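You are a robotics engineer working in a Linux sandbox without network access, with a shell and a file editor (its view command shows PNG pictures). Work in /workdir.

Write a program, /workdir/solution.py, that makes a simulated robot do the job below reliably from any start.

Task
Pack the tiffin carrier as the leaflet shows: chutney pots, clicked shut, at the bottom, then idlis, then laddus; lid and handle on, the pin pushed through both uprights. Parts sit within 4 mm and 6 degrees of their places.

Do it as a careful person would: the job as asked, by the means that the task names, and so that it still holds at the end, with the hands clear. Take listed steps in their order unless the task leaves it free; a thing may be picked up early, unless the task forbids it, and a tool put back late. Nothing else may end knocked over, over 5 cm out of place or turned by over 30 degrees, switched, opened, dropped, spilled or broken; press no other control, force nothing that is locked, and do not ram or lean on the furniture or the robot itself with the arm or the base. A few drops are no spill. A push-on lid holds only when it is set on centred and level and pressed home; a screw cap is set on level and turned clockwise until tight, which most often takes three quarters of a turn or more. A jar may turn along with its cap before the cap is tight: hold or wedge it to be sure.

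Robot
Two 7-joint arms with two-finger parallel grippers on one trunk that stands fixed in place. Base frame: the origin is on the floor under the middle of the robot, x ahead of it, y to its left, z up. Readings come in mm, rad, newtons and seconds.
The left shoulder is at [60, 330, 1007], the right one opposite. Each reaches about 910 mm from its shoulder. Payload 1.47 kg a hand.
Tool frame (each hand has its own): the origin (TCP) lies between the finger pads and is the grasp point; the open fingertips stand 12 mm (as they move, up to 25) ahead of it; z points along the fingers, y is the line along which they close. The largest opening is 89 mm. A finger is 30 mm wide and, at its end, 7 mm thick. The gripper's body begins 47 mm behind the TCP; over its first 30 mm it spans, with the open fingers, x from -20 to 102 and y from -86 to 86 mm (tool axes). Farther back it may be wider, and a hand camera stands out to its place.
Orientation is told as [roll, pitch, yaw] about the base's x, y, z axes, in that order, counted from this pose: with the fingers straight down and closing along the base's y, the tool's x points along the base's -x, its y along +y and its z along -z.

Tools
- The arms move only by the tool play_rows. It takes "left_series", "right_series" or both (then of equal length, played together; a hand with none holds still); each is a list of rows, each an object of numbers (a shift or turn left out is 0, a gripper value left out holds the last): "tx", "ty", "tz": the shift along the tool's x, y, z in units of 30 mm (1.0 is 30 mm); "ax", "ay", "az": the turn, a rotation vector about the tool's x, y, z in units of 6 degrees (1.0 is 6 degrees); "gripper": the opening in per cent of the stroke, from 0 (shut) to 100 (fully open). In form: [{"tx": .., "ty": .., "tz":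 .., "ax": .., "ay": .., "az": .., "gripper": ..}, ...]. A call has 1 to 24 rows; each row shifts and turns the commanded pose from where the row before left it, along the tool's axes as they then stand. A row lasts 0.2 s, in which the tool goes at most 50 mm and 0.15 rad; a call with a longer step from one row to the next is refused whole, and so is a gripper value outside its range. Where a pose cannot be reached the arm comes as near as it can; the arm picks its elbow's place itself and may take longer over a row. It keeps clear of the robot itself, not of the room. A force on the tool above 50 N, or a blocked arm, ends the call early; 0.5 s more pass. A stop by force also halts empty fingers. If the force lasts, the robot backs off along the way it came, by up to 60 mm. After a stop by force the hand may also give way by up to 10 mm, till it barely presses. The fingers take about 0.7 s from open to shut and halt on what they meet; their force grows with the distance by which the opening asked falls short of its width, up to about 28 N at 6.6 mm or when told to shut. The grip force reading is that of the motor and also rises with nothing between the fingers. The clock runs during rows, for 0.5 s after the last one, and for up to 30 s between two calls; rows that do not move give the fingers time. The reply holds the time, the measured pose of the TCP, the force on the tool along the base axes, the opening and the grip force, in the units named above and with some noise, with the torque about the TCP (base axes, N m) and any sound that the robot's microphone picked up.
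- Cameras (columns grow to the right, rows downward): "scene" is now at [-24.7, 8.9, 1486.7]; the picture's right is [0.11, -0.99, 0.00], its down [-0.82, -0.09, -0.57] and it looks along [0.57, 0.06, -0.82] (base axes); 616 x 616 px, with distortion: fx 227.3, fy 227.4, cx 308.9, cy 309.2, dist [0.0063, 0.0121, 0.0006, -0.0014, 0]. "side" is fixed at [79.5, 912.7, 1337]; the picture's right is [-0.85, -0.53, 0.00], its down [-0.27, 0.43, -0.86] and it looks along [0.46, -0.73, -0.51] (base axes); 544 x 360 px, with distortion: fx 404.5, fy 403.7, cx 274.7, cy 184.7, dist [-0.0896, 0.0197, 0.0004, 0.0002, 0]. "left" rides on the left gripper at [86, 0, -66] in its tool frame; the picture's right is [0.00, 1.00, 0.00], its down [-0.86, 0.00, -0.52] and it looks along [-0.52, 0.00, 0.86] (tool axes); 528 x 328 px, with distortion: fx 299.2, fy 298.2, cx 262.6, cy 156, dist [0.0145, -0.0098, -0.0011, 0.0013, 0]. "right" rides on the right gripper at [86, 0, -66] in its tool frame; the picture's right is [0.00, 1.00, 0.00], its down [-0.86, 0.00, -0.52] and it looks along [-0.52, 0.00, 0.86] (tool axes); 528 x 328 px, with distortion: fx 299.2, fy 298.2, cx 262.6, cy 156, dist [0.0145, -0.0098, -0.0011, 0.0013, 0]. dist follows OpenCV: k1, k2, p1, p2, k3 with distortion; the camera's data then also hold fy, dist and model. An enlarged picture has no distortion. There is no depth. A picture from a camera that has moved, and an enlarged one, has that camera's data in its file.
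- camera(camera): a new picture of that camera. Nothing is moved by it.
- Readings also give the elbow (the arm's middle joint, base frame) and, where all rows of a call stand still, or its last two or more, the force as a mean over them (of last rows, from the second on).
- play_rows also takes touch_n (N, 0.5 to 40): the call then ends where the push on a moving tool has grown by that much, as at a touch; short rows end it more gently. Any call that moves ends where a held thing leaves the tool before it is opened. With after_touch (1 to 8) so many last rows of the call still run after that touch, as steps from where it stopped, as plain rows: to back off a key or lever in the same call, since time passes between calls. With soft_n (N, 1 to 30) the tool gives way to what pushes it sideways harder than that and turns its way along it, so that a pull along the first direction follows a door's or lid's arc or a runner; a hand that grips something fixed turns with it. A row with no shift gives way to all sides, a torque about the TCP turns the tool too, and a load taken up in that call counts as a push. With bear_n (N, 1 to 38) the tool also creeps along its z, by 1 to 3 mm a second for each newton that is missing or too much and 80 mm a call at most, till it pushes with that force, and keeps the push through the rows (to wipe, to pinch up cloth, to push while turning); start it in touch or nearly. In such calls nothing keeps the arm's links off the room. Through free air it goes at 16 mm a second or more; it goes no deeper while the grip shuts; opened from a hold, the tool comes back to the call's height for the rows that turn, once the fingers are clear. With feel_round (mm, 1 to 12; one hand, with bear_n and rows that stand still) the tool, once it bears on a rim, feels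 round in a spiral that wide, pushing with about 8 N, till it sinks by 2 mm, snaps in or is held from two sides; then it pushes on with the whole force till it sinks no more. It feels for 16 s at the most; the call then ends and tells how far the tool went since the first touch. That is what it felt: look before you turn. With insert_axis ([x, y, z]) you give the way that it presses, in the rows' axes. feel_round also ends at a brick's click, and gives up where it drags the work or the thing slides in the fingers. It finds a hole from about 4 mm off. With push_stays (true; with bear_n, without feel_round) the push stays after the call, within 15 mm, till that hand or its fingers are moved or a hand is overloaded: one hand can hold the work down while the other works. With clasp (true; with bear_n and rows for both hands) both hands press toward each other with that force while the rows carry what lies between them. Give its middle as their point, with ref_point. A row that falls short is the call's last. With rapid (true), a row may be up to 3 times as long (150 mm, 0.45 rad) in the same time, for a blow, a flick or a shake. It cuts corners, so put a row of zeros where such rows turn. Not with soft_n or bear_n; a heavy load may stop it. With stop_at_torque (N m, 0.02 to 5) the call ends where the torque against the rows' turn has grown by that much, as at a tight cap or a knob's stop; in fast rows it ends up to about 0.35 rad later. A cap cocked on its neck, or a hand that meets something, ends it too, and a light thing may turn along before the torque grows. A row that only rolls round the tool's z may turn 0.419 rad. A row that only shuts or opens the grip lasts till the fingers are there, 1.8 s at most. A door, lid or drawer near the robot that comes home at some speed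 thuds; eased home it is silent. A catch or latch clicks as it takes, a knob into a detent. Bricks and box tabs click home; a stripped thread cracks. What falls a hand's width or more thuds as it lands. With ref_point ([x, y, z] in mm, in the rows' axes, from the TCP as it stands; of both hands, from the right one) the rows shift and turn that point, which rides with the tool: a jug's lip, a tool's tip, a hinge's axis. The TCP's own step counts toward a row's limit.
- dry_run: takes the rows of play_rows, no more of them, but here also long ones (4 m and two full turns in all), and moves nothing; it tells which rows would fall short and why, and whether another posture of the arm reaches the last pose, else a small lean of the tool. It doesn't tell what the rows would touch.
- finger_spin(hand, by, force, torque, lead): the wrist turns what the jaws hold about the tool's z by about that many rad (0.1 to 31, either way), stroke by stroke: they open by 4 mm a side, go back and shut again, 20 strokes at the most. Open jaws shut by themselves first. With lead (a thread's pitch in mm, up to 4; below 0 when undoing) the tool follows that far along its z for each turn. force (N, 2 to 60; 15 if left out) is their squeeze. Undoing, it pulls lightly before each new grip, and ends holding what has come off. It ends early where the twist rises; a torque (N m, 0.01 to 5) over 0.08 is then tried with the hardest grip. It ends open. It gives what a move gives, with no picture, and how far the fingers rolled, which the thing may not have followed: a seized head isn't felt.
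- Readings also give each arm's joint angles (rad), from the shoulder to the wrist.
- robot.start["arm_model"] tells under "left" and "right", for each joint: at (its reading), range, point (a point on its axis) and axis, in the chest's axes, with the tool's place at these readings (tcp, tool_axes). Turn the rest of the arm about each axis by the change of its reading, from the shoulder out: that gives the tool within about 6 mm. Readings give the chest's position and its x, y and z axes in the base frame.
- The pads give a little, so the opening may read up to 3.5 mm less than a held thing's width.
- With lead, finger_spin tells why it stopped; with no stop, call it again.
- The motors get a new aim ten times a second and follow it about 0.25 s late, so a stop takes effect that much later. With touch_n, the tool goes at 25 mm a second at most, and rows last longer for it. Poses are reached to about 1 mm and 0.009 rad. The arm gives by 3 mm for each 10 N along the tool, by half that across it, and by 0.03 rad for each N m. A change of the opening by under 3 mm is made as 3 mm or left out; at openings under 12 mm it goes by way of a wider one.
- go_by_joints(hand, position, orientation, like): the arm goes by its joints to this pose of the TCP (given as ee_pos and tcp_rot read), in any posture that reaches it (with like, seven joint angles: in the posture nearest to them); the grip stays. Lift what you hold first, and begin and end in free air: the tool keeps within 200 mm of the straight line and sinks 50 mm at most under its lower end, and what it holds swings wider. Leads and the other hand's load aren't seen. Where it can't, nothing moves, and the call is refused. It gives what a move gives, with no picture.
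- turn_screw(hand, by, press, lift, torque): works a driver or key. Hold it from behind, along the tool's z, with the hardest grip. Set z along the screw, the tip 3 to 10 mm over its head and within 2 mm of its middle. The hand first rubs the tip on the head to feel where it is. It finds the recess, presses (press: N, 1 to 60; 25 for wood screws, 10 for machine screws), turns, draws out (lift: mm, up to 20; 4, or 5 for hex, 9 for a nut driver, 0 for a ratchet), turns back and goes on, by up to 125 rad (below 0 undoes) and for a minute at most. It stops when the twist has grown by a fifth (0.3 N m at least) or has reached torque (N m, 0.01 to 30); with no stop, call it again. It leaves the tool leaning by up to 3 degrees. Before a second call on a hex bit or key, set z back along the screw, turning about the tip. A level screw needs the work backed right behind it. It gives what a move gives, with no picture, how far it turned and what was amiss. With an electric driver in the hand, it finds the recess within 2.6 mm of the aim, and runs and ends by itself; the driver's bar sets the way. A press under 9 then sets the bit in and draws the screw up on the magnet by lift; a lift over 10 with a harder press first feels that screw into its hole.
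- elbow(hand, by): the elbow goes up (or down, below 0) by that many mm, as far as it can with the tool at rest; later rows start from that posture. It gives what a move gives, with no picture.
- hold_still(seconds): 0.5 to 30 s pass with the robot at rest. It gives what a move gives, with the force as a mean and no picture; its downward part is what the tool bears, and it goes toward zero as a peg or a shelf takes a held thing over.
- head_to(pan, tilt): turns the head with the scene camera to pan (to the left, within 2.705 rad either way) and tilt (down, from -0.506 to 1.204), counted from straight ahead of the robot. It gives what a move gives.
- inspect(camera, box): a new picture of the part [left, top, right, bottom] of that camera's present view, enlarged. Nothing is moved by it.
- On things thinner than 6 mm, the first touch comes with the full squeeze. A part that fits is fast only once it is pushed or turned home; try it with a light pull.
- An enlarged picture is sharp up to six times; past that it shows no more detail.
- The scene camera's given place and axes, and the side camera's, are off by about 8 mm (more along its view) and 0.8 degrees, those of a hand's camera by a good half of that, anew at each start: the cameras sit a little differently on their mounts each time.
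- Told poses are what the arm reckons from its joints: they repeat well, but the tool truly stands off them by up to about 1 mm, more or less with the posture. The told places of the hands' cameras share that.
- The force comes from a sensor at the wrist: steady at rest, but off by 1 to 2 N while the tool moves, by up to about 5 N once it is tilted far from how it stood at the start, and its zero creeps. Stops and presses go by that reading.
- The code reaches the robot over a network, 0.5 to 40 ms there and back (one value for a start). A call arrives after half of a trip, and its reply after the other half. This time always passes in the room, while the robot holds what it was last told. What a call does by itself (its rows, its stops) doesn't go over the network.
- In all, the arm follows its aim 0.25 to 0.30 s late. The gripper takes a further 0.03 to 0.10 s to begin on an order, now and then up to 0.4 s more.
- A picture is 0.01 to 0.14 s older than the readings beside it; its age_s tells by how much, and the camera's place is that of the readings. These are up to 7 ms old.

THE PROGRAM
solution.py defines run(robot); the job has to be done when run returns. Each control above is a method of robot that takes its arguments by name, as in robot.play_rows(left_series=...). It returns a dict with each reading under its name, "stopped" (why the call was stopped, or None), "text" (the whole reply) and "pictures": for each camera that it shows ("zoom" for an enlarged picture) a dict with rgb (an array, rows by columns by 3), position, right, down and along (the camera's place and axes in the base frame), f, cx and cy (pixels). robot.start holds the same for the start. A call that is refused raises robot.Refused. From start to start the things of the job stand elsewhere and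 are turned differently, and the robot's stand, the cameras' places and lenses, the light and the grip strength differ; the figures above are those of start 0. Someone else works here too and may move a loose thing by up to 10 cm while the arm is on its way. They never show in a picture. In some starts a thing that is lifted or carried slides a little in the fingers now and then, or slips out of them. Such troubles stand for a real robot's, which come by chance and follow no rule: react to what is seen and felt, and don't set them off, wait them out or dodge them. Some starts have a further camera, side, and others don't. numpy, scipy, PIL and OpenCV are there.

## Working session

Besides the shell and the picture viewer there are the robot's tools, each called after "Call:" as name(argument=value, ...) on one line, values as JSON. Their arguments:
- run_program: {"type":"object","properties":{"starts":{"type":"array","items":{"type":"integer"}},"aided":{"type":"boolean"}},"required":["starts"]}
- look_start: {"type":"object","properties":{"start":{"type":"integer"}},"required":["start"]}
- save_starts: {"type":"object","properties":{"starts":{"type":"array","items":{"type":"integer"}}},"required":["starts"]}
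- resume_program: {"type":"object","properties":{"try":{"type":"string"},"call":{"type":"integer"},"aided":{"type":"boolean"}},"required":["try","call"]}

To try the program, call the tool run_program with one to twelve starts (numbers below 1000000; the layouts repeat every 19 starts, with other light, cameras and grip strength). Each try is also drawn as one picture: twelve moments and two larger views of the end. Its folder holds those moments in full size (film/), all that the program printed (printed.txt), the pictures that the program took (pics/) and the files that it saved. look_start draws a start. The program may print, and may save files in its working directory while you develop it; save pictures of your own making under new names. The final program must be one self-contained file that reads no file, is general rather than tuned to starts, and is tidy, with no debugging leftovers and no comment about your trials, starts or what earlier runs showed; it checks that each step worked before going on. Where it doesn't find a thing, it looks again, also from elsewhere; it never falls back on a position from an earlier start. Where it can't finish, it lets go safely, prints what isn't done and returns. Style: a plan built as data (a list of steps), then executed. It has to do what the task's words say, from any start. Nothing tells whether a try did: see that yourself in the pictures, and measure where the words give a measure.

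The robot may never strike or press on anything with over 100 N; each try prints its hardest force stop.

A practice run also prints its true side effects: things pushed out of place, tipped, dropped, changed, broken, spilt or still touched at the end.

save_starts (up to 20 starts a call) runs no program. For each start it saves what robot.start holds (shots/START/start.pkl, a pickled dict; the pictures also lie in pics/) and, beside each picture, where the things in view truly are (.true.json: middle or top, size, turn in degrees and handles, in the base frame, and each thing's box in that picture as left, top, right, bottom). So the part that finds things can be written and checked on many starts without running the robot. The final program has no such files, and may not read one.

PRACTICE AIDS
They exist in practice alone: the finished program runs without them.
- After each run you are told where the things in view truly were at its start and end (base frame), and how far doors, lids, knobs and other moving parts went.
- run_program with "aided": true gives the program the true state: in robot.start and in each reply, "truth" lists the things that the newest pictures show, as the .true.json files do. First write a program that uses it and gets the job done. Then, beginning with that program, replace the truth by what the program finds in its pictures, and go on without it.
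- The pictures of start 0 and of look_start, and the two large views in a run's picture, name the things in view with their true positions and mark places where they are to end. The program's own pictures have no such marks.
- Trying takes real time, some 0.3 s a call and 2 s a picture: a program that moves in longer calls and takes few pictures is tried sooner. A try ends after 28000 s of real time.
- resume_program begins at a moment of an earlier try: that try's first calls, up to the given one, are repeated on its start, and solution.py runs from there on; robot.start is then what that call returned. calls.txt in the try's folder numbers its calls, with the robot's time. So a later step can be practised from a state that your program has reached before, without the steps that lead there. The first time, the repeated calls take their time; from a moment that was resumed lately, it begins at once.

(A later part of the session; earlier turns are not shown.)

```bash
cd /workdir; sed -n 318,378p src/g_job.py; cat src/f_plan.py
```

```text
    def _choose(self, step, arms):
        """The easiest way for one of these arms to do a step; a thing that is out of reach is fetched first."""
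        world, things, seat = self.world, self._candidates(step), self.world.seat(step)
        for thing in things:
            if move := plan_move(world, arms, thing, seat, self.poses[step]):
                self.poses[step] += [thing.pose * move.grasp, seat * move.spin * move.grasp]
                return move
        for place in free_spots(world, self.arms, things[0])[:12:3] if step not in self.placed else ():
            fetch = plan_move(world, self.arms, things[0], place)
            if fetch and plan_move(world, arms, Thing(step.kind, place * fetch.spin), seat):
                self._pick(fetch)
                self._set_down(place * fetch.spin)
                if move := plan_move(world, arms, things[0], seat):
                    return move
        if not world.packed("lid"):
            self.stand_carrier(step)
        raise Trouble(f"no hand can bring the {step.kind} to its place")

    def _aim(self, step, move):
        """The tool's pose that puts the load in its place."""
        seat = self.world.seat(step)
        if step.kind == "cap" and not (pot := self.world.pot_at(seat)).shut:
            seat = Pose([*self.world.room_for_cap(pot), seat.p[2]], seat.R)
        return seat * move.spin * self.load.inside.inverse()

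    def _sight(self, step, move):
        """Measures the load and its place from where the hand is."""
        arm, world = move.arm, self.world
        if self._measure_load() and step.kind in SMALL and self.tries[step] < 4:
            raise Trouble(f"the {step.kind} slid in the fingers")
        self._look_at_carrier(arm)
        if step.kind == "cap" and arm.pose.p[2] < world.skyline and not (pot := world.pot_at(world.seat(step))).shut:
            self._find(arm, pot, 3.0, 0.0)
        if clearance(self._aim(step, move), hand_boxes(round(arm.width)), np.vstack(world.frame.solids)) < -1.0:
            raise Trouble(f"the {step.kind} has turned in the fingers too far for the hand to pass the uprights")

    def _lower(self, step, move):
        """Lowers the load into its place, trying a little aside where it rests too high. Returns whether it is down."""
        arm, seat, via = move.arm, self._aim(step, move), []
        if step.kind in SMALL:
            inward, clear = self.world.inward(step.kind, self.world.seat(step)), SOLIDS[step.kind][0][:, 2].max() + 3.0
            arm.settle(seat.raised(LIFT - 5.0).shifted(inward))
            via = [seat.raised(clear + 4.0).shifted(inward), seat.raised(clear)]
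        if step.kind in FOOD:                  # it may hang a little lower in the light grip
            return arm.feel(seat.raised(0.5), 2.5, via=via) < 6.5
        for nudge in NUDGES.get(step.kind, CROSS[:1]):
            goal = seat.shifted(turned(tool_angles(seat)[0]) @ nudge)
            if not via:
                arm.settle(goal.raised(arm.aim.p[2] - goal.p[2]))
            short, via = arm.feel(goal, beyond=6.0, via=via), []
            down = short < (3.0 if step.kind in SMALL else 2.1)
            if down or (step.kind in SMALL and short > 9.0):
                return down
            arm.go(arm.aim.raised(6.0), speed=60.0)
        return False

    def _release(self, step):
        """Lets go of the load at the step's place."""
        self.placed[step] = self.load.thing
        self._let_go(self.world.seat(step).p[2])

# ---------------------------------------------------------------- planning grasps

EASY_REACH = 620.0                             # from a shoulder, seen from above
CARRIER_YAW = -90.0                            # the pin then goes in from the right
ALL_ROUND = tuple(range(0, 360, 15))


@dataclass(frozen=True)
class Grip:
    """How a kind of thing is held."""
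    width: float
    height: float                              # of the grasp point, over the thing's origin
    tips: float                                # how far the fingertips reach past the grasp point
    stations: tuple = ((0, 0, 0),)             # x and y of the grasp point, and the tool's yaw
    spins: tuple = ALL_ROUND                   # turns that leave the thing as it was
    leans: tuple = (0, -4, 4, -8, 8, -12, 12, -16, 16, -22, 22)
    rolls: tuple = (0,)
    shifts: tuple = (0,)                       # of the fingers along their own width
    ground: float = -99.0                      # the fingertips' corners stay above this height
    least: float = -99.0                       # and still reach this far past the grasp point
    room: float = 16.0                         # the fingers come down this much wider than the thing
    release: float = 16.0                      # and let go this much wider

    def holds(self, over_floor=0.0):
        """The ways to hold a thing that lies so high over the table or the tray, as the tool's pose in its frame."""
        tips = square(1.0, 1.0) * [15.0, (self.width + self.room) / 2 + 6.7, 0] + tip_ahead(self.width) * UP
        for (x, y, yaw), lean, roll, shift in itertools.product(self.stations, self.leans, self.rolls, self.shifts):
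            hold = tool_pose([x, y, self.height], yaw, lean, roll) * Pose([shift, 0, self.tips - tip_ahead(self.width)])
            lift = max(0.0, max(self.ground, 0.8 - over_floor) - hold(tips)[:, 2].min())
            if self.tips - lift > self.least:
                yield hold.raised(lift)


FACETS = 90.0 + 11.25 * np.arange(-2.5, 3)     # a tin's wall is made of flat strips; the fingers take one by its middle
RIM_STATIONS = tuple((*(56.2 * heading(azimuth))[:2], azimuth + side) for azimuth in FACETS for side in (-90, 90))
GRIPS = {
    "frame": Grip(3, 162, 14, ((UPRIGHT, 0, 90), (UPRIGHT, 0, -90)), (0, 180), (0, -10, 10, -20, 20), room=26),
    "tin": Grip(5.2, 36, 12, RIM_STATIONS, (0, 180), (0, -10, 10, -20, 20), room=22),
    "pot": Grip(44, 22, 8, shifts=(-3, 3), release=4),
    "cap": Grip(49.5, 4, 3, shifts=(-3, 3), ground=0.8, room=14, release=3.6),
    "idli": Grip(48, 13, 7, spins=tuple(range(0, 360, 36)), shifts=(-2.5, 2.5), ground=4, room=9, release=4),
    "laddu": Grip(38, 17, 7, spins=tuple(range(0, 360, 36)), shifts=(-4, 4), room=10, release=4),
    "lid": Grip(48, 15, 3.5, leans=(0, -6, 6, -12, 12), ground=10),
    "handle": Grip(18, BAR_HEIGHT, 15, spins=(0, 180), leans=(0, -10, 10), rolls=(0, -10, 10, -20, 20), room=20),
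    "pin": Grip(16, 0, 13, ((-5, 0, 180),), (0,), (0, -10, 10, -20, 20), (0, -10, 10, -20, 20), least=3.5, room=18, release=12),
}


@dataclass
class Move:
    """One thing's way from where it is to a place."""
    arm: Arm
    thing: Thing
    grasp: Pose                                # the tool in the thing's frame
    opening: float                             # of the fingers as they come down on it
    spin: Pose                                 # the thing in the frame of its place
    cost: float


def clearance(tool, boxes, cloud):
    """How far the points stay from these boxes of the tool frame; below 0 some lie inside."""
    local = np.float32(tool.R.T @ (cloud - tool.p).T)
    local = local[:, np.all((local.T > boxes[:, 0].min(0) - 20) & (local.T < boxes[:, 1].max(0) + 20), 1)]
    if local.size == 0:
        return 20.0
    middles, halves = np.float32(boxes.mean(1)).T, np.float32(boxes[:, 1] - boxes[:, 0]).T / 2
    outside = np.abs(local[:, None] - middles[..., None]) - halves[..., None]
    deepest = float(outside.max(0).min())
    return deepest if deepest < 0 else float(np.sqrt(np.sum(np.maximum(outside, 0) ** 2, 0).min()))


@functools.lru_cache(maxsize=32)
def hand_boxes(opening):
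    return np.vstack([finger_boxes(opening), BODY_BOXES])


def cruising(world, tool, load=None):
    """The tool's pose raised till the fingers, and a load given in the tool frame, pass over everything."""
    points = block([-16, -40, 0], [16, 40, 25], 100) if load is None else np.vstack([load, [0, 0, 25]])
    return tool.raised(world.skyline + 13.0 - tool(points)[:, 2].min())


def off_wall(world, arm, tool):
    """The tool's pose, swung about the shoulder till the arm has room to turn without its elbow meeting the wall."""
    swings = [tool] + [arm.swung(tool, UP, angle) for angle in range(3, 46, 3)]
    return next((pose for pose in swings if world.from_wall(pose.p) > 380.0 or pose.p[2] > world.z + WALL_HEIGHT), swings[-1])


def reaches(world, arm, tool):
    """How easily an arm reaches a pose with its wrist clear of the wall: below 0 it does not."""
    return min(arm.slack(tool), 2 * (world.from_wall(tool([0, 0, -WRIST_BACK])) - WRIST_BULGE - 10.0))


def crowding(tool, boxes, obstacles, give=0.0):
    """How tight it is for the hand among the obstacles, of which those without a margin may give way by so much."""
    cost = 0.0
    for cloud, margin in obstacles:
        gap = clearance(tool, boxes, cloud) - margin
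        if gap < (0.0 if margin else -give):
            return np.inf
        cost += max(0.0, 8.0 / (gap + 2.0) - 0.5) if gap > 0 else 3.5 - 3.0 * gap
    return cost


def straining(world, arm, tool, load, obstacles):
    """How hard it is for an arm to come down to a tool pose with that load; infinite where it cannot."""
    slack = min(reaches(world, arm, tool), arm.slack(tool.raised(LIFT)))
    if slack < 3.0:
        return np.inf
    high, cost = cruising(world, tool, load), 40.0 / (slack + 5.0)
    inward = arm.within_reach(high).p - high.p
    if not inward.any():
        return cost
    boxes = np.vstack([hand_boxes(60.0), [[load.min(0), load.max(0)]]])
    return cost + 0.02 * np.linalg.norm(inward) + crowding(tool.raised(LIFT + 10).shifted(inward), boxes, obstacles)


def plan_move(world, arms, thing, place, failed=()):
    """The least awkward way to bring a thing to a place in one grasp, or None; it shuns tool poses that have failed."""
    def cheapest(pose, turns, opening, obstacles, give, budget):
        """For each arm, the cost and the turn of the best way to hold the thing at that pose."""
        choice, boxes = {arm: (budget[arm], None) for arm in arms if budget[arm] > 0}, hand_boxes(opening)
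        for turn in (standing([0, 0, 0], angle) for angle in turns if choice):
            tool = pose * turn * hold
            tight = crowding(tool, boxes, obstacles, give)
            tight += sum(2.0 for other in failed if apart(tool.p, other.p) < 20.0 and tool.angle_to(other) < 7.0)
            for arm in (arm for arm in choice if tight < choice[arm][0]):
                cost = tight + straining(world, arm, tool, load, obstacles)
                choice[arm] = (cost, turn) if cost < choice[arm][0] else choice[arm]
        return {arm: found for arm, found in choice.items() if found[1]}

    grip, best = GRIPS[thing.kind], None
    at_pick, at_place = world.obstacles(thing.pose.p, thing), world.obstacles(place.p, thing)
    if thing.kind in INWARD and world.frame.gap_to(place.p) < 0:
        at_place.append((np.vstack(world.frame.solids[1:]) - world.inward(thing.kind, place), 1.0))
    spins = ALL_ROUND if thing.kind in ROUND else grip.spins
    opening, give = (grip.width + grip.release, 2.5) if thing.packed else (grip.width + grip.room, 0.5)
    arms = [arm for arm in arms if max(apart(pose.p, arm.shoulder) for pose in (thing.pose, place)) < 860.0]
    for hold in grip.holds(thing.pose.p[2] - world.floor_at(thing.pose.p)):
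        load, ceiling = hold.inverse()(np.vstack(SOLIDS[thing.kind])[::5]), best.cost if best else 1e3
        base = {arm: 0.08 * hold.tilt + 0.01 * max(0.0, apart(thing.pose.p, arm.shoulder) - 500.0) for arm in arms}
        budget = {arm: ceiling - base[arm] for arm in arms}
        placing = cheapest(place, spins, grip.width + grip.release, at_place, 2.5, budget)
        budget = {arm: ceiling - base[arm] - placing[arm][0] if arm in placing else 0.0 for arm in arms}
        for arm, (picking, at) in cheapest(thing.pose, grip.spins, opening, at_pick, give, budget).items():
            cost = base[arm] + placing[arm][0] + picking
            if best is None or cost < best.cost:
                best = Move(arm, thing, at * hold, opening, placing[arm][1] * at.inverse(), cost)
    return best


def free_spots(world, arms, thing):
    """Places on the table where a thing could be set down to be taken anew, the best first."""
    places = world.frame.pose.p + square(300, 20)
    room = world.room_chart([thing])(places) - np.linalg.norm(np.vstack(SOLIDS[thing.kind])[:, :2], axis=1).max()
    stretch = np.array([max(apart(place, arm.shoulder) for arm in arms) for place in places])
    costs = np.maximum(stretch - EASY_REACH, 0) + 3 * np.maximum(30 - room, 0) + 0.1 * np.linalg.norm(places - thing.pose.p, axis=1)
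    return [standing(places[k], CARRIER_YAW).raised(14.0 * (thing.kind == "pin")) for k in np.argsort(costs) if room[k] > 8.0]


def carrier_spot(world, arms, shunned=None):
    """Where the carrier should stand for both hands to work on it, away from a shunned spot; the way has to be free."""
    start = world.frame.pose.p
    room = world.room_chart(world.packed())
    places = start + square(200, 5)
    ways = start + np.linspace(0, 1, 25)[:, None, None] * (places - start)
    radius = 68.0 if world.packed("tin") else 64.5
    free = room(ways).min(0) >= min(radius + 4.0, room(start[None])[0] - 0.5)
    costs = sum(np.maximum(np.linalg.norm((places - arm.shoulder)[:, :2], axis=1) - EASY_REACH, 0) ** 2 / 50 for arm in arms)
    costs += np.maximum(radius + 25 - room(places), 0) ** 2 / 20 + 0.05 * np.linalg.norm(places - start, axis=1)
    costs[len(places) // 2] -= 12.0
    if shunned is not None:
        gaps = np.linalg.norm((ways - shunned)[..., :2], axis=-1)
        costs += 20.0 * (np.maximum(190.0 - gaps[-1], 0) + gaps[0] - gaps.min(0))
    return standing(places[np.where(free, costs, np.inf).argmin()], CARRIER_YAW)


def plan_carry(world, arms, goal):
    """The arm, its hold on an upright, and the carrier's poses on the way to goal; or None."""
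    start, grip, best = world.frame.pose, GRIPS["frame"], (np.inf, None)
    obstacles = [np.vstack(thing.solids) for thing in world.things if not thing.packed]
    for turn in (wrap(goal.yaw - start.yaw, 180), wrap(goal.yaw - start.yaw + 180, 360)):
        rows = max(np.linalg.norm(goal.p - start.p) / 10.0, abs(turn) / 4.0)
        way = [standing(start.p + s * (goal.p - start.p), start.yaw + s * turn) for s in [0, *gently(rows)]]
        for arm, hold, spin in itertools.product(arms, grip.holds(), grip.spins):
            hold = standing([0, 0, 0], spin) * hold
            tools = [pose * hold for pose in way]
            slack = min(reaches(world, arm, tool) for tool in [*tools[::2], tools[0].raised(40), tools[-1].raised(40)])
            cost = 40.0 / (slack + 5.0) + 0.15 * hold.tilt + 0.01 * abs(turn) if slack > 3.0 else np.inf
            if cost < best[0] and min(clearance(tool, hand_boxes(30), c) for tool in tools[::3] for c in obstacles) > 8.0:
                best = (cost, (arm, hold, way))
    return best[1]


def vantages(world, arms, target, distance, yaws=range(0, 360, 20), leans=(20,)):
    """Arms and tool poses from which a hand camera sees a target; first those that are near and easy to reach."""
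    found = []
    for arm, yaw, lean in itertools.product(arms, yaws, leans):
        pose = viewpoint(target, distance, yaw, lean)
        slack = reaches(world, arm, pose)
        if slack > 8.0 and cruising(world, pose).p[2] < pose.p[2]:
            way = 0.3 * np.linalg.norm(pose.p - arm.aim.p) + 0.5 * abs(arm.twist(pose) - arm.twist(arm.aim))
            found.append((way + 1000.0 / slack, arm, pose))
    return [entry[1:] for entry in sorted(found, key=lambda entry: entry[0])]
```

```bash
cd /workdir; cat dev/harness.py; cat dev/build.sh; cat dev/lg.sh; cat /tmp/s1.py
```

```text
# ======== development only ========
import re,pickle,time,sys,os,traceback
np.set_printoptions(precision=1,suppress=True,linewidth=200)
LOG=open('log.txt','w'); VIEWS=[]; STATE={}; KIN=[]
def log(*a): print(*a,file=LOG,flush=True)
def dump(name,v):
    pickle.dump(dict(rgb=v.rgb.astype(np.uint8),C=v.camera.p,R=v.camera.R,tC=v.told.p,tR=v.told.R,f=v.f,c=v.centre,tool=(v.tool.p,v.tool.R) if v.tool is not None else None,opening=v.opening,table=v.table,clear=v.clear,fits=getattr(v,'fits',{}),world=getattr(v,'world',None),truth=getattr(v,'truth',None),args=getattr(v,'args',None)),open(name+'.pkl','wb'))
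def snap(job): return [(t.kind,t.pose.p.copy(),t.pose.R.copy(),t.packed) for t in job.world.things] if job.world else None
def flush():
    os.makedirs('v',exist_ok=True)
    for v in VIEWS: dump('v/%03d'%v.n,v)
    del VIEWS[:]; pickle.dump(dict(calls=KIN,start={k:v for k,v in STATE['job'].eyes.robot.start.items() if k!='pictures'}),open('kin.pkl','wb'))
class Spy:
    def __init__(s,r): s.r=r; s.start=r.start; s.Refused=r.Refused; s.n=0; s.truth=None; s.t=0
    def __getattr__(s,name):
        def f(**k):
            s.n+=1; r=getattr(s.r,name)(**k); s.t=r.get('t',s.t)
            if 'truth' in r: s.truth=r['truth']
            t=[l[:75] for l in r['text'].split('\n') if not l.startswith(('left_','right_','chest','head','t:','left joints','right joints','hardest press','stops so far'))]
            t=[re.sub(r'\((left|right) hand\): |the force on the tool changed by as much.*','',l) for l in t]
            h='left' if 'left_series' in k or k.get('hand')=='left' else 'right' if 'right_series' in k or k.get('hand')=='right' else None
            o={a:b for a,b in k.items() if 'series' not in a}
            if h: KIN.append(dict(n=s.n,name=name,h=h,rows=k.get(h+'_series'),q=r[h+'_joint angles'],elbow=r[h+'_elbow'],p=r[h+'_ee_pos'],rot=r[h+'_tcp_rot'],stopped=r['stopped']))
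            if h: log(s.n,name[:4],h[0],len(k.get(h+'_series',[])),o or '','t',r['t'],np.array(r[h+'_ee_pos']),np.degrees(r[h+'_tcp_rot'])[::-1],'F',np.array(r[h+'_force']),'w',r[h+'_width'],r[h+'_gripper_force'],'E%d,%d,%d'%tuple(r[h+'_elbow']),t or '')
            elif name=='hold_still': log(s.n,'hold',r['left_force'],r['left_gripper_force'],r['right_force'],r['right_gripper_force'],t or '')
            elif name!='inspect': log(s.n,name,o)
            return r
        return f
_take=Eyes.take
def take(s,camera,box=None,**k):
    v=_take(s,camera,box,**k); v.n=s.robot.n; v.fits={}; v.truth=s.robot.truth; v.world=snap(STATE['job']); VIEWS.append(v); log(v.n,'PIC',camera); return v
Eyes.take=take
_bh=Eyes.by_hand
def bh(s,arm,*a,**k):
    v=_bh(s,arm,*a,**k); log(v.n,'PIC aim',v.tool.p-arm.aim.p); return v
Eyes.by_hand=bh
_fit=fit
def versus(p,name):
    T=STATE['job'].eyes.robot.truth
    if not T: return ''
    T=T['things'] if isinstance(T,dict) else T; q=p([74.5,0,0]) if name[:3] in('pin','sha') else p.p
    t=min(T,key=lambda t:np.linalg.norm(np.array([*t['centre'][:2],t['foot_top_z'][0]])-q)); e=q-[*t['centre'][:2],t['foot_top_z'][0]]
    return f"ERR {t['name'].split()[-1]} {e} {wrap(p.yaw-t['yaw'],180):.0f} tilt {t['tilt']}" if np.linalg.norm(e)<25 else ''
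def fit(views,outline,pose,freedom,reach=2.5,leeway=0.6,pivot=None):
    p,su,sh=_fit(views,outline,pose,freedom,reach,leeway,pivot); name=getattr(outline,'__name__',None) or outline.func.__name__
    if not {'scan','in_fingers'}&{f.name for f in traceback.extract_stack(limit=6)}:
        log('    fit',name[:-8] or name,p.p,'yaw %.1f tilt %.1f'%(p.yaw,p.tilt),'d',p.p-pose.p,'sup %.2f share %.2f'%(su,sh),versus(p,name))
        for v in views:
            if hasattr(v,'fits'): v.fits[name,sys._getframe(1).f_code.co_name]=p(outline(p.inverse()(v.camera.p))[:,:3])
    return p,su,sh
_if=in_fingers
def in_fingers(view,kind,pose,pivot):
    p,su=_if(view,kind,pose,pivot); view.fits[kind+'_held','']=p(OUTLINES[kind](p.inverse()(view.camera.p))[:,:3])
    view.args=dict(kind=kind,pose=(pose.p,pose.R),pivot=(pivot.p,pivot.R),out=(p.p,p.R))
    log('    held',kind,'moved',pivot.R.T@(p.p-pose.p),'turn',np.degrees(pivot.R.T@Rotation.from_matrix(p.R@pose.R.T).as_rotvec()),'sure %.2f'%su,versus(p,kind),'WAS',versus(pose,kind)[4:]); return p,su
_ck=Job._near_seat
def ck(s,step):
    r=_ck(s,step); thing=s.placed[step]
    T=s.eyes.robot.truth; w=s.world; seat=w.seat(step)
    msg=['  CHECK' if step is STATE['step'] else '  check',step.name,'seen',seat.inverse()(thing.pose.p)]
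    if T:
        T=T['things'] if isinstance(T,dict) else T; F=[t for t in T if 'frame' in t['name']]; q=thing.pose([74.5,0,0]) if step.kind=='pin' else thing.pose.p
        at=lambda t:np.array([*t['centre'][:2],t['foot_top_z'][0]]); t=min(T,key=lambda t:np.linalg.norm(at(t)-q))
        if F:
            f=standing(at(F[0]),w.frame.pose.yaw+wrap(F[0]['yaw']-w.frame.pose.yaw,180)); msg+=['TRUE',(f*step.spot).inverse()(at(t)),'yaw %.1f'%wrap(t['yaw']-f.yaw,180),'tilt',t['tilt']]
    log(*msg,'' if r else 'FAR'); return r
Job._near_seat=ck
_feel=Arm.feel
def feel(s,*a,**k):
    r=_feel(s,*a,**k); log('    short %.1f'%r); return r
Arm.feel=feel
_pm=plan_move
def plan_move(world,arms,thing,place,failed=()):
    t=time.process_time(); m=_pm(world,arms,thing,place,failed)
    log('  plan',thing.kind,thing.pose.p,m and (m.arm.side,tool_angles(thing.pose*m.grasp),tool_angles(place*m.spin*m.grasp),round(m.cost,1)),round(time.process_time()-t,1),'s'); return m
Plan=plan_move
_co=attempt
def attempt(job,step,after_trouble):
    STATE['job']=job; STATE['step']=step; r=job.eyes.robot; k=ALL.index(step); log('=====',k,step.name,'try',job.tries[step],'call',r.n,'t',r.t,'cpu',round(time.process_time()))
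    if job.world and not job.tries[step]: pickle.dump(dict(things=snap(job),shut=[t.shut for t in job.world.things],placed={ALL.index(a):job.world.things.index(b) for a,b in job.placed.items()},top=job.world.top,mounting={k:(m.p,m.R) for k,m in job.eyes.mounting.items()},tint=job.eyes.tint,head=(job.eyes.head.p,job.eyes.head.R),lenses={k:{a:(np.zeros(np.shape(b),bool) if a=='rgb' else b) for a,b in l.items()} for k,l in job.eyes.lenses.items()},call=r.n,arms=[(a.shoulder,a.sense) for a in job.arms]),open('state%02d.pkl'%k,'wb'))
    try: return _co(job,step,after_trouble)
    finally: flush()
_hv=Job._hover
def hv(s,arm,*a,**k):
    d=s.load and DROP.pop(s.load.thing.kind,None)
    if d is not None and d!='over': arm.go(arm.within_reach(arm.aim.raised(d))); log('DROP'); arm.grip(arm.width+25,wait=3); arm.grip(0,wait=3); raise Trouble('dropped on purpose')
    _hv(s,arm,*a,**k)
    if d=='over': log('DROP'); arm.grip(arm.width+25,wait=3); arm.grip(0,wait=3); raise Trouble('dropped on purpose')
Job._hover=lambda s,arm,*a,**k: hv(s,arm,*a,**k) if s.load and s.load.thing.kind in DROP else _hv(s,arm,*a,**k)
ALL=list(PLAN); FAULTS=(Trouble,)
_ti=Trouble.__init__
def ti(s,*a): _ti(s,*a); log('!!! TROUBLE',*a)
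Trouble.__init__=ti
_run=run
def run(robot):
    robot=Spy(robot)
    if not RESUME:
        if STOP: del PLAN[STOP:]
        return _run(robot)
    job=Job(robot); d=pickle.load(open(RESUME,'rb')); k=int(RESUME[-6:-4])
    job.world=World(d['top']); job.world.things=[Thing(a,Pose(p,R),b) for a,p,R,b in d['things']]
    job.eyes.mounting={c:Pose(*m) for c,m in d['mounting'].items()}; job.eyes.tint=d['tint']; job.eyes.head=Pose(*d['head']); job.eyes.lenses=d['lenses']
    for t,b in zip(job.world.things,d.get('shut') or [t.kind=='pot' and k>8 for t in job.world.things]): t.shut=b
    for t in job.world.things: t.checked=t.packed
    job.arms[1].ledge=np.array([d['top'][:,1].min(),TABLE_HEIGHT+WALL_HEIGHT])
    job.placed={ALL[a]:job.world.things[b] for a,b in d.get('placed',{}).items()}; job.done=set(ALL[:k])
    if 'lost' in DROP: job.lost_at=np.array(DROP['lost'],float); job.tries[ALL[k]]=1; STATE['job']=job; job.recover()
    print([s.name for s in carry_out(job,PLAN[:STOP or None])])
#!/bin/bash
# build.sh [clean | STOP [RESUME]]
cd /workdir
python3 - "$@" <<'P'
import sys,glob
s='\n'.join(open(f).read().rstrip('\n')+'\n\n' for f in sorted(glob.glob('src/*.py'))).rstrip('\n')+'\n'
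a=sys.argv[1:]
if a[:1]!=['clean']:
    s+=open('dev/harness.py').read()+f"STOP={a[0] if a else 0}; RESUME={(a[1] if len(a)>1 and a[1]!='-' else None)!r}; DROP={a[2] if len(a)>2 else {}}\n"
compile(s,'s','exec'); open('solution.py','w').write(s); print(s.count('\n'),'lines')
P
#!/bin/bash
# lg.sh RUN_START fromstep [maxlines]
awk -v s="$2" '/^=====/{on=($2==s)} on' /workdir/runs/$1/log.txt | sed -e 's/  */ /g; s/\[ /[/g; s/ \]/]/g; s/'"'touch_n': "'/T/; s/ tilt 0\.0//; s/ tilt 0$//; s/ share/ sh/' | grep -v ' PIC ' | cut -c1-${4:-170} | head -${3:-60}
import re,glob,sys,numpy as np,collections
num=lambda s:np.array([float(x) for x in s.split()])
U=collections.defaultdict(list); F=collections.defaultdict(list)
for f in sorted(sum((glob.glob(f'runs/{a}/log.txt') for a in sys.argv[1:]),[])):
    last={}; cam=None
    for l in open(f):
        if l.startswith('====='): st=int(l.split()[1])
        m=re.match(r'\d+ PIC (scene|left|right)',l)
        if m: cam=m[1]
        m=re.search(r'fit upright.*sup ([\d.]+) share ([\d.]+) ERR frame \[(.*?)\] (-?\d+)',l)
        if m and float(m[2])>0.25 and float(m[1])>0.32: U['head' if cam=='scene' else 'hand',0 if st<3 else 1 if st<11 else 2 if st<15 else 3].append([*num(m[3])[:2],float(m[4])])
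        m=re.search(r'(?i)check (\w+ \w*\s?(pot|cap|idli|laddu) \d) seen \[(.*?)\] TRUE \[(.*?)\]',l)
        if m: last[m[1]]=(m[2],num(m[3])[:2],num(m[4])[:2],f[5:16])
    for k,v in last.items(): F[v[0]].append(v[1:])
np.set_printoptions(precision=1,suppress=True,linewidth=200)
for k in sorted(U): a=np.array(U[k]); print(k,len(a),'mean',a.mean(0),'sd',a.std(0),'p95',np.percentile(abs(a),95,axis=0))
for k,v in F.items():
    s=np.array([x[0] for x in v]); t=np.array([x[1] for x in v]); d=np.linalg.norm(t,axis=1)
    print(k,len(v),'true mean',t.mean(0),'sd',t.std(0),'seen-true sd',(s-t).std(0),'worst',[(round(d[i],1),v[i][2]) for i in np.argsort(-d)[:6]])
```

```bash
cd /workdir; cat src/a_base.py; sed -n 296,318p src/g_job.py
```

```text
"""Packs a tiffin carrier as its leaflet shows.

The head camera surveys the table, the hand cameras (calibrated on the table's speckle) measure
each part, and a list of steps is carried out, each checked by sight and by touch.
Units are mm, degrees and newtons, in the robot's base frame unless something else is said.
"""
import collections
import contextlib
import copy
import functools
import itertools
from dataclasses import dataclass, field

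import cv2
import numpy as np
from scipy.optimize import least_squares
from scipy.spatial.transform import Rotation


class Trouble(Exception):
    """A step did not go as it should."""


FAULTS = (Trouble, ValueError, IndexError, cv2.error)       # the others arise where a picture shows too little


# ---------------------------------------------------------------- geometry

UP = np.array([0.0, 0.0, 1.0])
FINGERS_DOWN = np.diag([-1.0, 1.0, -1.0])


def wrap(angle, period=360.0):
    return (angle + period / 2) % period - period / 2


def heading(angle):
    return np.array([np.cos(np.radians(angle)), np.sin(np.radians(angle)), 0.0])


def bearing(vector):
    return np.degrees(np.arctan2(vector[1], vector[0]))


def unit(vector):
    return vector / np.linalg.norm(vector, axis=-1, keepdims=True)


def apart(a, b):
    """Distance between two places as seen from above."""
    return float(np.hypot(a[0] - b[0], a[1] - b[1]))


def turned(yaw=0.0, pitch=0.0, roll=0.0):
    return Rotation.from_euler("xyz", [roll, pitch, yaw], degrees=True).as_matrix()


@dataclass
class Pose:
    """A place p and axes R (columns). `a * b` chains poses, `a(points)` carries points over."""
    p: np.ndarray
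    R: np.ndarray = field(default_factory=lambda: np.eye(3))

    def __post_init__(self):
        self.p = np.array(self.p, float)

    def __mul__(self, other):
        return Pose(self.p + self.R @ other.p, self.R @ other.R)

    def __call__(self, points):
        return self.p + np.asarray(points, float) @ self.R.T

    def inverse(self):
        back = np.linalg.inv(self.R)
        return Pose(-back @ self.p, back)

    def shifted(self, by):
        return Pose(self.p + by, self.R)

    def raised(self, by):
        return self.shifted(by * UP)

    def toward(self, other, share):
        turn = Rotation.from_matrix(self.R.T @ other.R).as_rotvec()
        return Pose(self.p + share * (other.p - self.p), self.R @ Rotation.from_rotvec(share * turn).as_matrix())

    def angle_to(self, other):
        return np.degrees(Rotation.from_matrix(self.R.T @ other.R).magnitude())

    @property
    def yaw(self):
        return bearing(self.R[:, 0])

    @property
    def tilt(self):
        return np.degrees(np.arccos(min(1.0, abs(self.R[2, 2]))))


def standing(place, yaw=0.0):
    """Pose of a thing that stands upright."""
    return Pose(place, turned(yaw))


def tool_pose(place, yaw, lean=0.0, roll=0.0):
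    """Fingers down and turned by yaw; a positive lean lifts the hand camera."""
    return Pose(place, turned(yaw, lean, roll) @ FINGERS_DOWN)


def tool_angles(pose):
    """Yaw, lean and roll of a tool pose."""
    return Rotation.from_matrix(pose.R @ FINGERS_DOWN).as_euler("xyz", degrees=True)[::-1]


# ---------------------------------------------------------------- the hand and the arm

STROKE = 88.9
GAZE = np.array([-0.517, 0.0, 0.856]) / np.hypot(0.517, 0.856)
LENS = Pose([86.25, 0.0, -65.5], np.column_stack([[0, 1, 0], np.cross(GAZE, [0, 1, 0]), GAZE]))   # in the tool frame
UPPER_ARM, FOREARM, FOREARM_CRANK = 297.7, 351.2, 12.75
WRIST_BACK, WRIST_SIDE, WRIST_BULGE = 247.0, 76.0, 115.0
ELBOW_OUT, ELBOW_IN = 75.0, 180.0              # how far it may stand outward of the shoulder, and how near the trunk's axis
ELBOW_BULGES = ((0.0, 125.0), (100.0, 62.0))   # balls along the elbow's axis that have to clear the wall: offset, radius
LIFT = 55.0                                    # every grasp is entered and left by this much of straight way


def tip_ahead(opening):
    """How far the fingertips stand ahead of the TCP; the fingers swing on 55 mm links."""
    return np.sqrt(55.0 ** 2 - (opening / 2 - 9.0) ** 2) - 30.0


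def viewpoint(target, distance, yaw, lean):
    """The tool pose whose camera looks at target from that distance."""
    pose = tool_pose(target, yaw, lean)
    return pose.shifted(-pose.R @ LENS([0, 0, distance]))


def per_cent(opening):
    return float(np.clip(100.0 * opening / STROKE, 0, 100))


def gently(rows):
    """The shares of a way at which its rows end, with shorter rows at the start and at the end."""
    count = max(1, int(np.ceil(rows)))
    steps = np.ones(count) if count < 2 else np.array([0.4, 0.8] + [1.0] * (count - 2) + [0.8, 0.4])
    return np.cumsum(steps) / steps.sum()


class Arm:
    """One arm: what it can reach, and its moves."""

    def __init__(self, robot, readings, side):
        self.robot, self.readings, self.side = robot, readings, side
        model = robot.start["arm_model"][side]
        chest = Pose(readings["chest position"], np.array(readings["chest axes"]).T)
        self.joints = list(zip(model["at"], chest(model["point"]), unit(np.array(model["axis"]) @ chest.R.T)))
        self.tool, self.limits = chest * Pose(model["tcp"], np.array(model["tool_axes"]).T), np.array(model["range"])
        self.shoulder = chest(model["point"][1])
        self.sense = np.sign(model["axis"][6][2])
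        self.aim = self.pose
        self.snapped = False                   # a snap has been heard since this was last reset
        self.ledge = np.array([-np.inf, 0.0])  # y and z of the top edge of the wall on the right, once it has been seen

    def reading(self, name):
        return np.array(self.readings[f"{self.side}_{name}"], float)

    @property
    def pose(self):
        roll, pitch, yaw = np.degrees(self.reading("tcp_rot"))
        return tool_pose(self.reading("ee_pos"), yaw, pitch, roll)

    @property
    def width(self):
        return float(self.reading("width"))

    @property
    def squeeze(self):
        return float(self.reading("gripper_force"))

    def twist(self, pose):
        """The tool's yaw counted from the middle of the last joint's range."""
        return wrap(tool_angles(pose)[0] - bearing(pose.p - self.shoulder) - 180.0)

    def slack(self, pose):
        """How easily the arm reaches a pose with its elbow up: below 0 it does not."""
        z = pose.R[:, 2]
        hub = pose.p - WRIST_BACK * z - self.shoulder
        out = unit(hub * [1, 1, 0])
        ahead = unit(out - (out @ z) * z)
        wrist = hub - WRIST_SIDE * ahead
        span = np.linalg.norm(wrist)
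        stretch = UPPER_ARM + FOREARM - span - 8.0
        fold = span - 175.0
        if min(stretch, fold) < 0:
            return min(stretch, fold)
        corner = np.arccos((span ** 2 + FOREARM ** 2 - UPPER_ARM ** 2) / (2 * span * FOREARM))
        slope = np.arcsin(wrist[2] / span) - corner - np.radians(FOREARM_CRANK)
        forearm = np.cos(slope) * out + np.sin(slope) * UP
        bend = np.degrees(np.arctan2(forearm @ ahead, forearm @ z))
        skew = np.degrees(np.arctan2(forearm @ np.cross(z, ahead), abs(forearm @ ahead) + 0.2))
        last = np.degrees(np.arctan2(pose.R[:, 0] @ np.cross(z, ahead), pose.R[:, 0] @ ahead))
        return min(stretch, fold, 2 * (bend - 8.0), 2 * (45.0 - abs(skew)),
                   2 * (158.0 - abs(last) - 0.5 * abs(skew)))

    def within_reach(self, pose):
        """The pose, drawn toward the shoulder as far as the arm's length demands."""
        inward = unit((self.shoulder - pose.p) * [1, 1, 0])
        drawn = (pose.shifted(by * inward) for by in range(0, 120, 3))
        return next((nearer for nearer in drawn if self.slack(nearer) > 2.0), pose)

    def swung(self, pose, axis, angle):
        """The pose, turned about an axis through the shoulder."""
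        turn = Rotation.from_rotvec(angle * axis, degrees=True).as_matrix()
        return Pose(self.shoulder, turn) * pose.shifted(-self.shoulder)

    def between(self, start, goal, speed, twist):
        """Rows along the straight way, gentle at both ends, that turn the last joint by that twist."""
        first, last = tool_angles(start), tool_angles(goal)
        swing = wrap(bearing(goal.p - self.shoulder) - bearing(start.p - self.shoulder))
        change = np.array([twist + swing, last[1] - first[1], last[2] - first[2]])
        rows = max(np.linalg.norm(goal.p - start.p) / (0.2 * speed), np.linalg.norm(change) / min(7.5, speed / 18.0))
        return [tool_pose(start.p + s * (goal.p - start.p), *(first + s * change)) for s in gently(rows)]

    def route(self, *goals, speed=200.0):
        """Rows that lead from goal to goal in straight lines."""
        joint = self.sense * np.degrees(self.reading("joint angles")[6])
        rows, twist = [self.aim], joint + wrap(self.twist(self.aim) - joint)
        for goal in goals:
            change = self.twist(goal) - twist
            change = wrap(change) if abs(wrap(change)) < 15.0 else change
            rows += self.between(rows[-1], goal, speed, change)
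            twist += change
        return rows[1:]

    def reachable_route(self, *goals):
        """Rows that lead from goal to goal, drawn toward the shoulder where the arm is too short for the straight way."""
        stops = [goal for before, goal in zip([self.aim, *goals], goals)
                 if np.linalg.norm(goal.p - before.p) > 1.0 or goal.angle_to(before) > 1.0]
        return [self.within_reach(row) for row in self.route(*stops)[:-1]] + [goals[-1]] * bool(stops)

    def call(self, control, **arguments):
        try:
            reply = getattr(self.robot, control)(**arguments)
        except self.robot.Refused as refusal:
            raise Trouble(f"{control} was refused: {refusal}") from refusal
        self.readings.update(reply)
        self.snapped |= "snap" in reply["text"]
        return reply

    def play(self, rows, **options):
        return self.call("play_rows", **{f"{self.side}_series": rows}, **options)

    def follow(self, poses, opening=None, **options):
        """Goes through the poses, one a row. Returns why it stopped early, or None."""
        while poses:
            batch, rows = poses[:24], []
            for before, after in zip([self.aim] + batch, batch):
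                step = before.inverse() * after
                turn = Rotation.from_matrix(step.R).as_rotvec(degrees=True)
                values = map(float, [*(step.p / 30.0), *(turn / 6.0)])
                rows.append(dict(zip(("tx", "ty", "tz", "ax", "ay", "az"), values)))
            if opening is not None:
                rows[0]["gripper"], opening = per_cent(opening), None
            stopped = self.play(rows, **options)["stopped"]
            goal, now = batch[-1], self.pose
            off, askew = np.linalg.norm(now.p - goal.p), now.angle_to(goal)
            self.aim = now if stopped or off > 2.0 or askew > 1.0 else goal.toward(now, 0.3)
            if stopped and "left the tool" in stopped and self.squeeze > 0.7 and self.width > 2.0:
                poses = poses[1 + int(np.argmin([np.linalg.norm(p.p - now.p) + 5 * p.angle_to(now) for p in batch])):]
            elif stopped or off > 8.0 or askew > 3.0:
                return stopped or "the arm fell short"
            else:
                poses = poses[24:]
        return None

    def drive(self, poses, opening=None):
        """A move that is expected to meet nothing."""
        stopped = self.follow(poses, opening)
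        if stopped:
            raise Trouble(f"the {self.side} hand was stopped on its way: {stopped}")

    def go(self, *goals, speed=200.0, opening=None):
        self.drive(self.route(*goals, speed=speed), opening)

    def roam(self, *goals, opening=None):
        """Goes from goal to goal through free air, minding its reach and its elbow."""
        self.tuck(*goals, goals[-1].raised(-LIFT))
        self.drive(self.reachable_route(*goals) or [goals[-1]] * (opening is not None), opening)

    def settle(self, goal):
        """Goes to a pose nearby, as exactly as the arm can."""
        for _ in range(2):
            if np.linalg.norm(self.aim.p - goal.p) > 0.6 or self.aim.angle_to(goal) > 0.3:
                self.go(goal, speed=60.0)

    def feel(self, goal, force=4.0, beyond=0.0, via=()):
        """Goes to a pose, and that far beyond it, till it touches. Returns how far short of it it stayed."""
        stretch = goal.p - [self.aim, *via][-1].p
        way = unit(stretch)
        near = goal.shifted(-way * min(5.0, 0.8 * np.linalg.norm(stretch)))
        last = [near.shifted(s * (goal.p + beyond * way - near.p)) for s in np.linspace(0, 1, 4 + int(beyond / 1.5))[1:]]
        stopped = self.follow(self.route(*via, near, speed=60.0) + last, touch_n=force)
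        if stopped and "as much as was asked" not in stopped:
            raise Trouble(f"the {self.side} hand was stopped: {stopped}")
        return float((goal.p - self.pose.p) @ way)

    def strain(self, by, rows=2):
        """Shifts the commanded pose of a tool that bears on something."""
        step = self.aim.R.T @ by / (30.0 * rows)
        self.play([dict(zip(("tx", "ty", "tz"), map(float, step)))] * rows + [{}] * 2)

    def press(self, limit):
        """Bears straight down till something snaps, with about that force at most."""
        start, free = self.pose.p[2], self.reading("force")
        downward = 0.5 * unit((self.shoulder - self.pose.p) * [1, 1, 0]) - UP      # a pushing arm spreads outward
        strained, force = np.zeros(3), np.zeros(3)
        while not self.snapped and force[2] < limit and start - self.pose.p[2] < 4.5 and strained[2] > -35.0:
            step = (5.0 if force[2] < 9.0 else 2.0) * downward + 0.5 * force * [1, 1, 0]
            self.strain(step)
            strained, force = strained + step, self.reading("force") - free
        self.strain(-strained - max(start - self.pose.p[2] - 1.0, 0.0) * UP, 5)
        self.aim = self.pose

    def swing_up(self, height):
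        """Lifts the whole arm about its shoulder, and a little outward, till the tool is that high."""
        rows = [self.aim]
        while rows[-1].p[2] < height:
            across = unit(np.cross(rows[-1].p - self.shoulder, UP))
            outward = np.sign(self.shoulder[1]) * (len(rows) < 5) * UP
            rows.append(self.swung(rows[-1], across + outward, 1.5))
        self.drive(rows[1:])

    def chain(self, angles):
        """At these joint angles: the elbow's place, the tool's pose, and how each joint moves the tool (m, rad)."""
        link, lines = Pose([0, 0, 0]), []
        for angle, (at, point, axis) in zip(angles, self.joints):
            lines.append((link(point), link.R @ axis))
            turn = Rotation.from_rotvec(axis * (angle - at)).as_matrix()
            link = link * Pose(point - turn @ point, turn)
        (points, axes), tool = np.moveaxis(lines, 1, 0), link * self.tool
        return points[3], tool, np.vstack([np.cross(axes, tool.p - points).T / 1000.0, axes.T])

    def solved(self, angles, pose):
        """The joint angles nearest to these that put the tool at a pose nearby, as the arm itself picks them."""
        for _ in range(2):
            _, tool, rates = self.chain(angles)
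            miss = [*((pose.p - tool.p) / 1000.0), *Rotation.from_matrix(pose.R @ tool.R.T).as_rotvec()]
            angles = angles + np.clip(np.linalg.pinv(rates) @ miss, -0.3, 0.3)
        return angles

    def elbow_room(self, angles, rows):
        """The least room (mm) left to the elbow and the joints while the tool goes through the rows."""
        room = np.inf
        for row in rows:
            angles = self.solved(angles, row)
            elbow, _, rates = self.chain(angles)
            outward, to_wall = np.sign(self.shoulder[1]) * (elbow[1] - self.shoulder[1]), -np.sign(rates[4, 3]) * rates[3:, 3]
            room = min(room, ELBOW_OUT - outward, apart(elbow, [0, 0]) - ELBOW_IN, 100.0 * (1.3 - abs(angles[2])),
                       300.0 * np.min([angles - self.limits[:, 0], self.limits[:, 1] - angles]) - 10.0,
                       *(np.linalg.norm(np.maximum((elbow + offset * to_wall)[1:] - self.ledge, 0)) - radius
                         for offset, radius in ELBOW_BULGES))
        return room

    def swivels(self):
        """Joint angles that leave the tool where it is, with the elbow swung further and further either way."""
        start = self.reading("joint angles")
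        _, tool, rates = self.chain(start)
        for sense in (-1, 1):
            angles, idle = start, sense * np.linalg.svd(rates)[2][-1]
            for _ in range(14):
                angles = self.solved(angles + 0.12 * idle, tool)
                onward = np.linalg.svd(self.chain(angles)[2])[2][-1]
                idle = np.sign(onward @ idle) * onward
                yield angles

    def tuck(self, *goals):
        """Swings the elbow beforehand where it would run out of room on the way to these goals."""
        rows = [self.aim, *self.reachable_route(*goals)]
        room = self.elbow_room(self.reading("joint angles"), rows)
        if room > 0 or max(self.elbow_room(angles, rows) for angles in self.swivels()) < room + 10.0:
            return
        self.go(self.within_reach(self.aim.raised(25.0)))
        rows = [self.aim, *self.reachable_route(*goals)]
        best = max(self.swivels(), key=lambda angles: self.elbow_room(angles, rows))
        with contextlib.suppress(Trouble):
            self.call("go_by_joints", hand=self.side, position=self.reading("ee_pos").tolist(),
                      orientation=self.reading("tcp_rot").tolist(), like=best.tolist())
        self.aim = self.pose

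    def grip(self, opening, wait=0):
        self.play([{"gripper": per_cent(opening)}] + [{}] * wait)

    def rest(self):
        """Lets the arm come to rest. Returns the mean force on the tool."""
        self.call("hold_still", seconds=0.5)
        return self.reading("force")


            self._look_at_carrier(arm, 9.0, 8.0)
        self._face_frame()

    def stand_carrier(self, _step):
        """Stands the carrier where both hands can work on it."""
        self._carry(carrier_spot(self.world, self.arms))

    # ---- packing

    def _candidates(self, step):
        """The things that could serve for a step, the nearest first. One that was lost may lean on the carrier."""
        world = self.world
        if step in self.placed:
            return [self.placed[step]]
        if not world.loose(step.kind):
            self._look_around(step.kind)
        if not world.loose(step.kind):
            if self.lost_at is not None and apart(self.lost_at, world.frame.pose.p) < 150.0 and not world.packed("lid"):
                self._carry(carrier_spot(world, self.arms, self.lost_at))
            raise Trouble(f"no {step.kind} was found")
        return sorted(world.loose(step.kind), key=lambda thing: apart(thing.pose.p, world.seat(step).p))

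    def _choose(self, step, arms):
```

```bash
cd /workdir; python3 /tmp/s1.py '05*' '042*' '041*'; ls runs | tail -20
```

```text
('hand', 0) 175 mean [-0.3  0.1  0.1] sd [0.6 0.7 0.4] p95 [1.2 1.4 1. ]
('hand', 1) 437 mean [-0.2 -0.   0. ] sd [0.6 0.7 0.5] p95 [1.1 1.3 1. ]
('hand', 2) 247 mean [-0.1 -0.   0.1] sd [0.8 0.7 0.7] p95 [1.7 1.2 1.7]
('hand', 3) 335 mean [-0.2 -0.1  0. ] sd [0.6 0.7 0.5] p95 [1.1 1.4 1. ]
('head', 0) 4 mean [-0.3  0.3  0.8] sd [0.4 0.3 0.8] p95 [0.8 0.7 1.8]
('head', 1) 20 mean [-0.4 -0.4  0.2] sd [0.8 0.6 1. ] p95 [1.7 1.4 2.1]
('head', 2) 14 mean [ 0.7 -0.7  0.2] sd [0.8 1.1 0.7] p95 [1.7 2.3 1.3]
('head', 3) 17 mean [ 0.3 -0.4  0.5] sd [1.3 1.3 0.8] p95 [2.2 2.3 1.2]
pot 90 true mean [ 0.5 -0.1] sd [1.2 1.1] seen-true sd [0.9 0.8] worst [(np.float64(3.7), '050_start71'), (np.float64(3.4), '051_start71'), (np.float64(3.3), '042_start58'), (np.float64(3.2), '042_start58'), (np.float64(3.2), '050_start63'), (np.float64(2.9), '050_start63')]
cap 88 true mean [ 0.1 -0.1] sd [1.3 1.3] seen-true sd [1.  0.8] worst [(np.float64(3.9), '041_start41'), (np.float64(3.5), '050_start71'), (np.float64(3.4), '042_start58'), (np.float64(3.3), '051_start74'), (np.float64(3.1), '050_start75'), (np.float64(3.0), '050_start57')]
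idli 87 true mean [0.1 0. ] sd [1.  0.9] seen-true sd [0.6 0.6] worst [(np.float64(4.5), '042_start58'), (np.float64(3.7), '042_start58'), (np.float64(3.0), '041_start53'), (np.float64(2.3), '041_start41'), (np.float64(2.1), '050_start72'), (np.float64(2.1), '051_start74')]
laddu 87 true mean [ 0.1 -0. ] sd [0.8 0.7] seen-true sd [0.5 0.5] worst [(np.float64(2.4), '042_start70'), (np.float64(2.3), '042_start61'), (np.float64(2.1), '041_start41'), (np.float64(2.0), '050_start57'), (np.float64(1.9), '041_start41'), (np.float64(1.7), '042_start59')]
044_start56
045_start56
046_start56
047_start61
048_start56
049_start63
050_start57
050_start58
050_start63
050_start71
050_start72
050_start74
050_start75
050_start78
050_start79
050_start81
050_start83
050_start85
051_start71
051_start74
```

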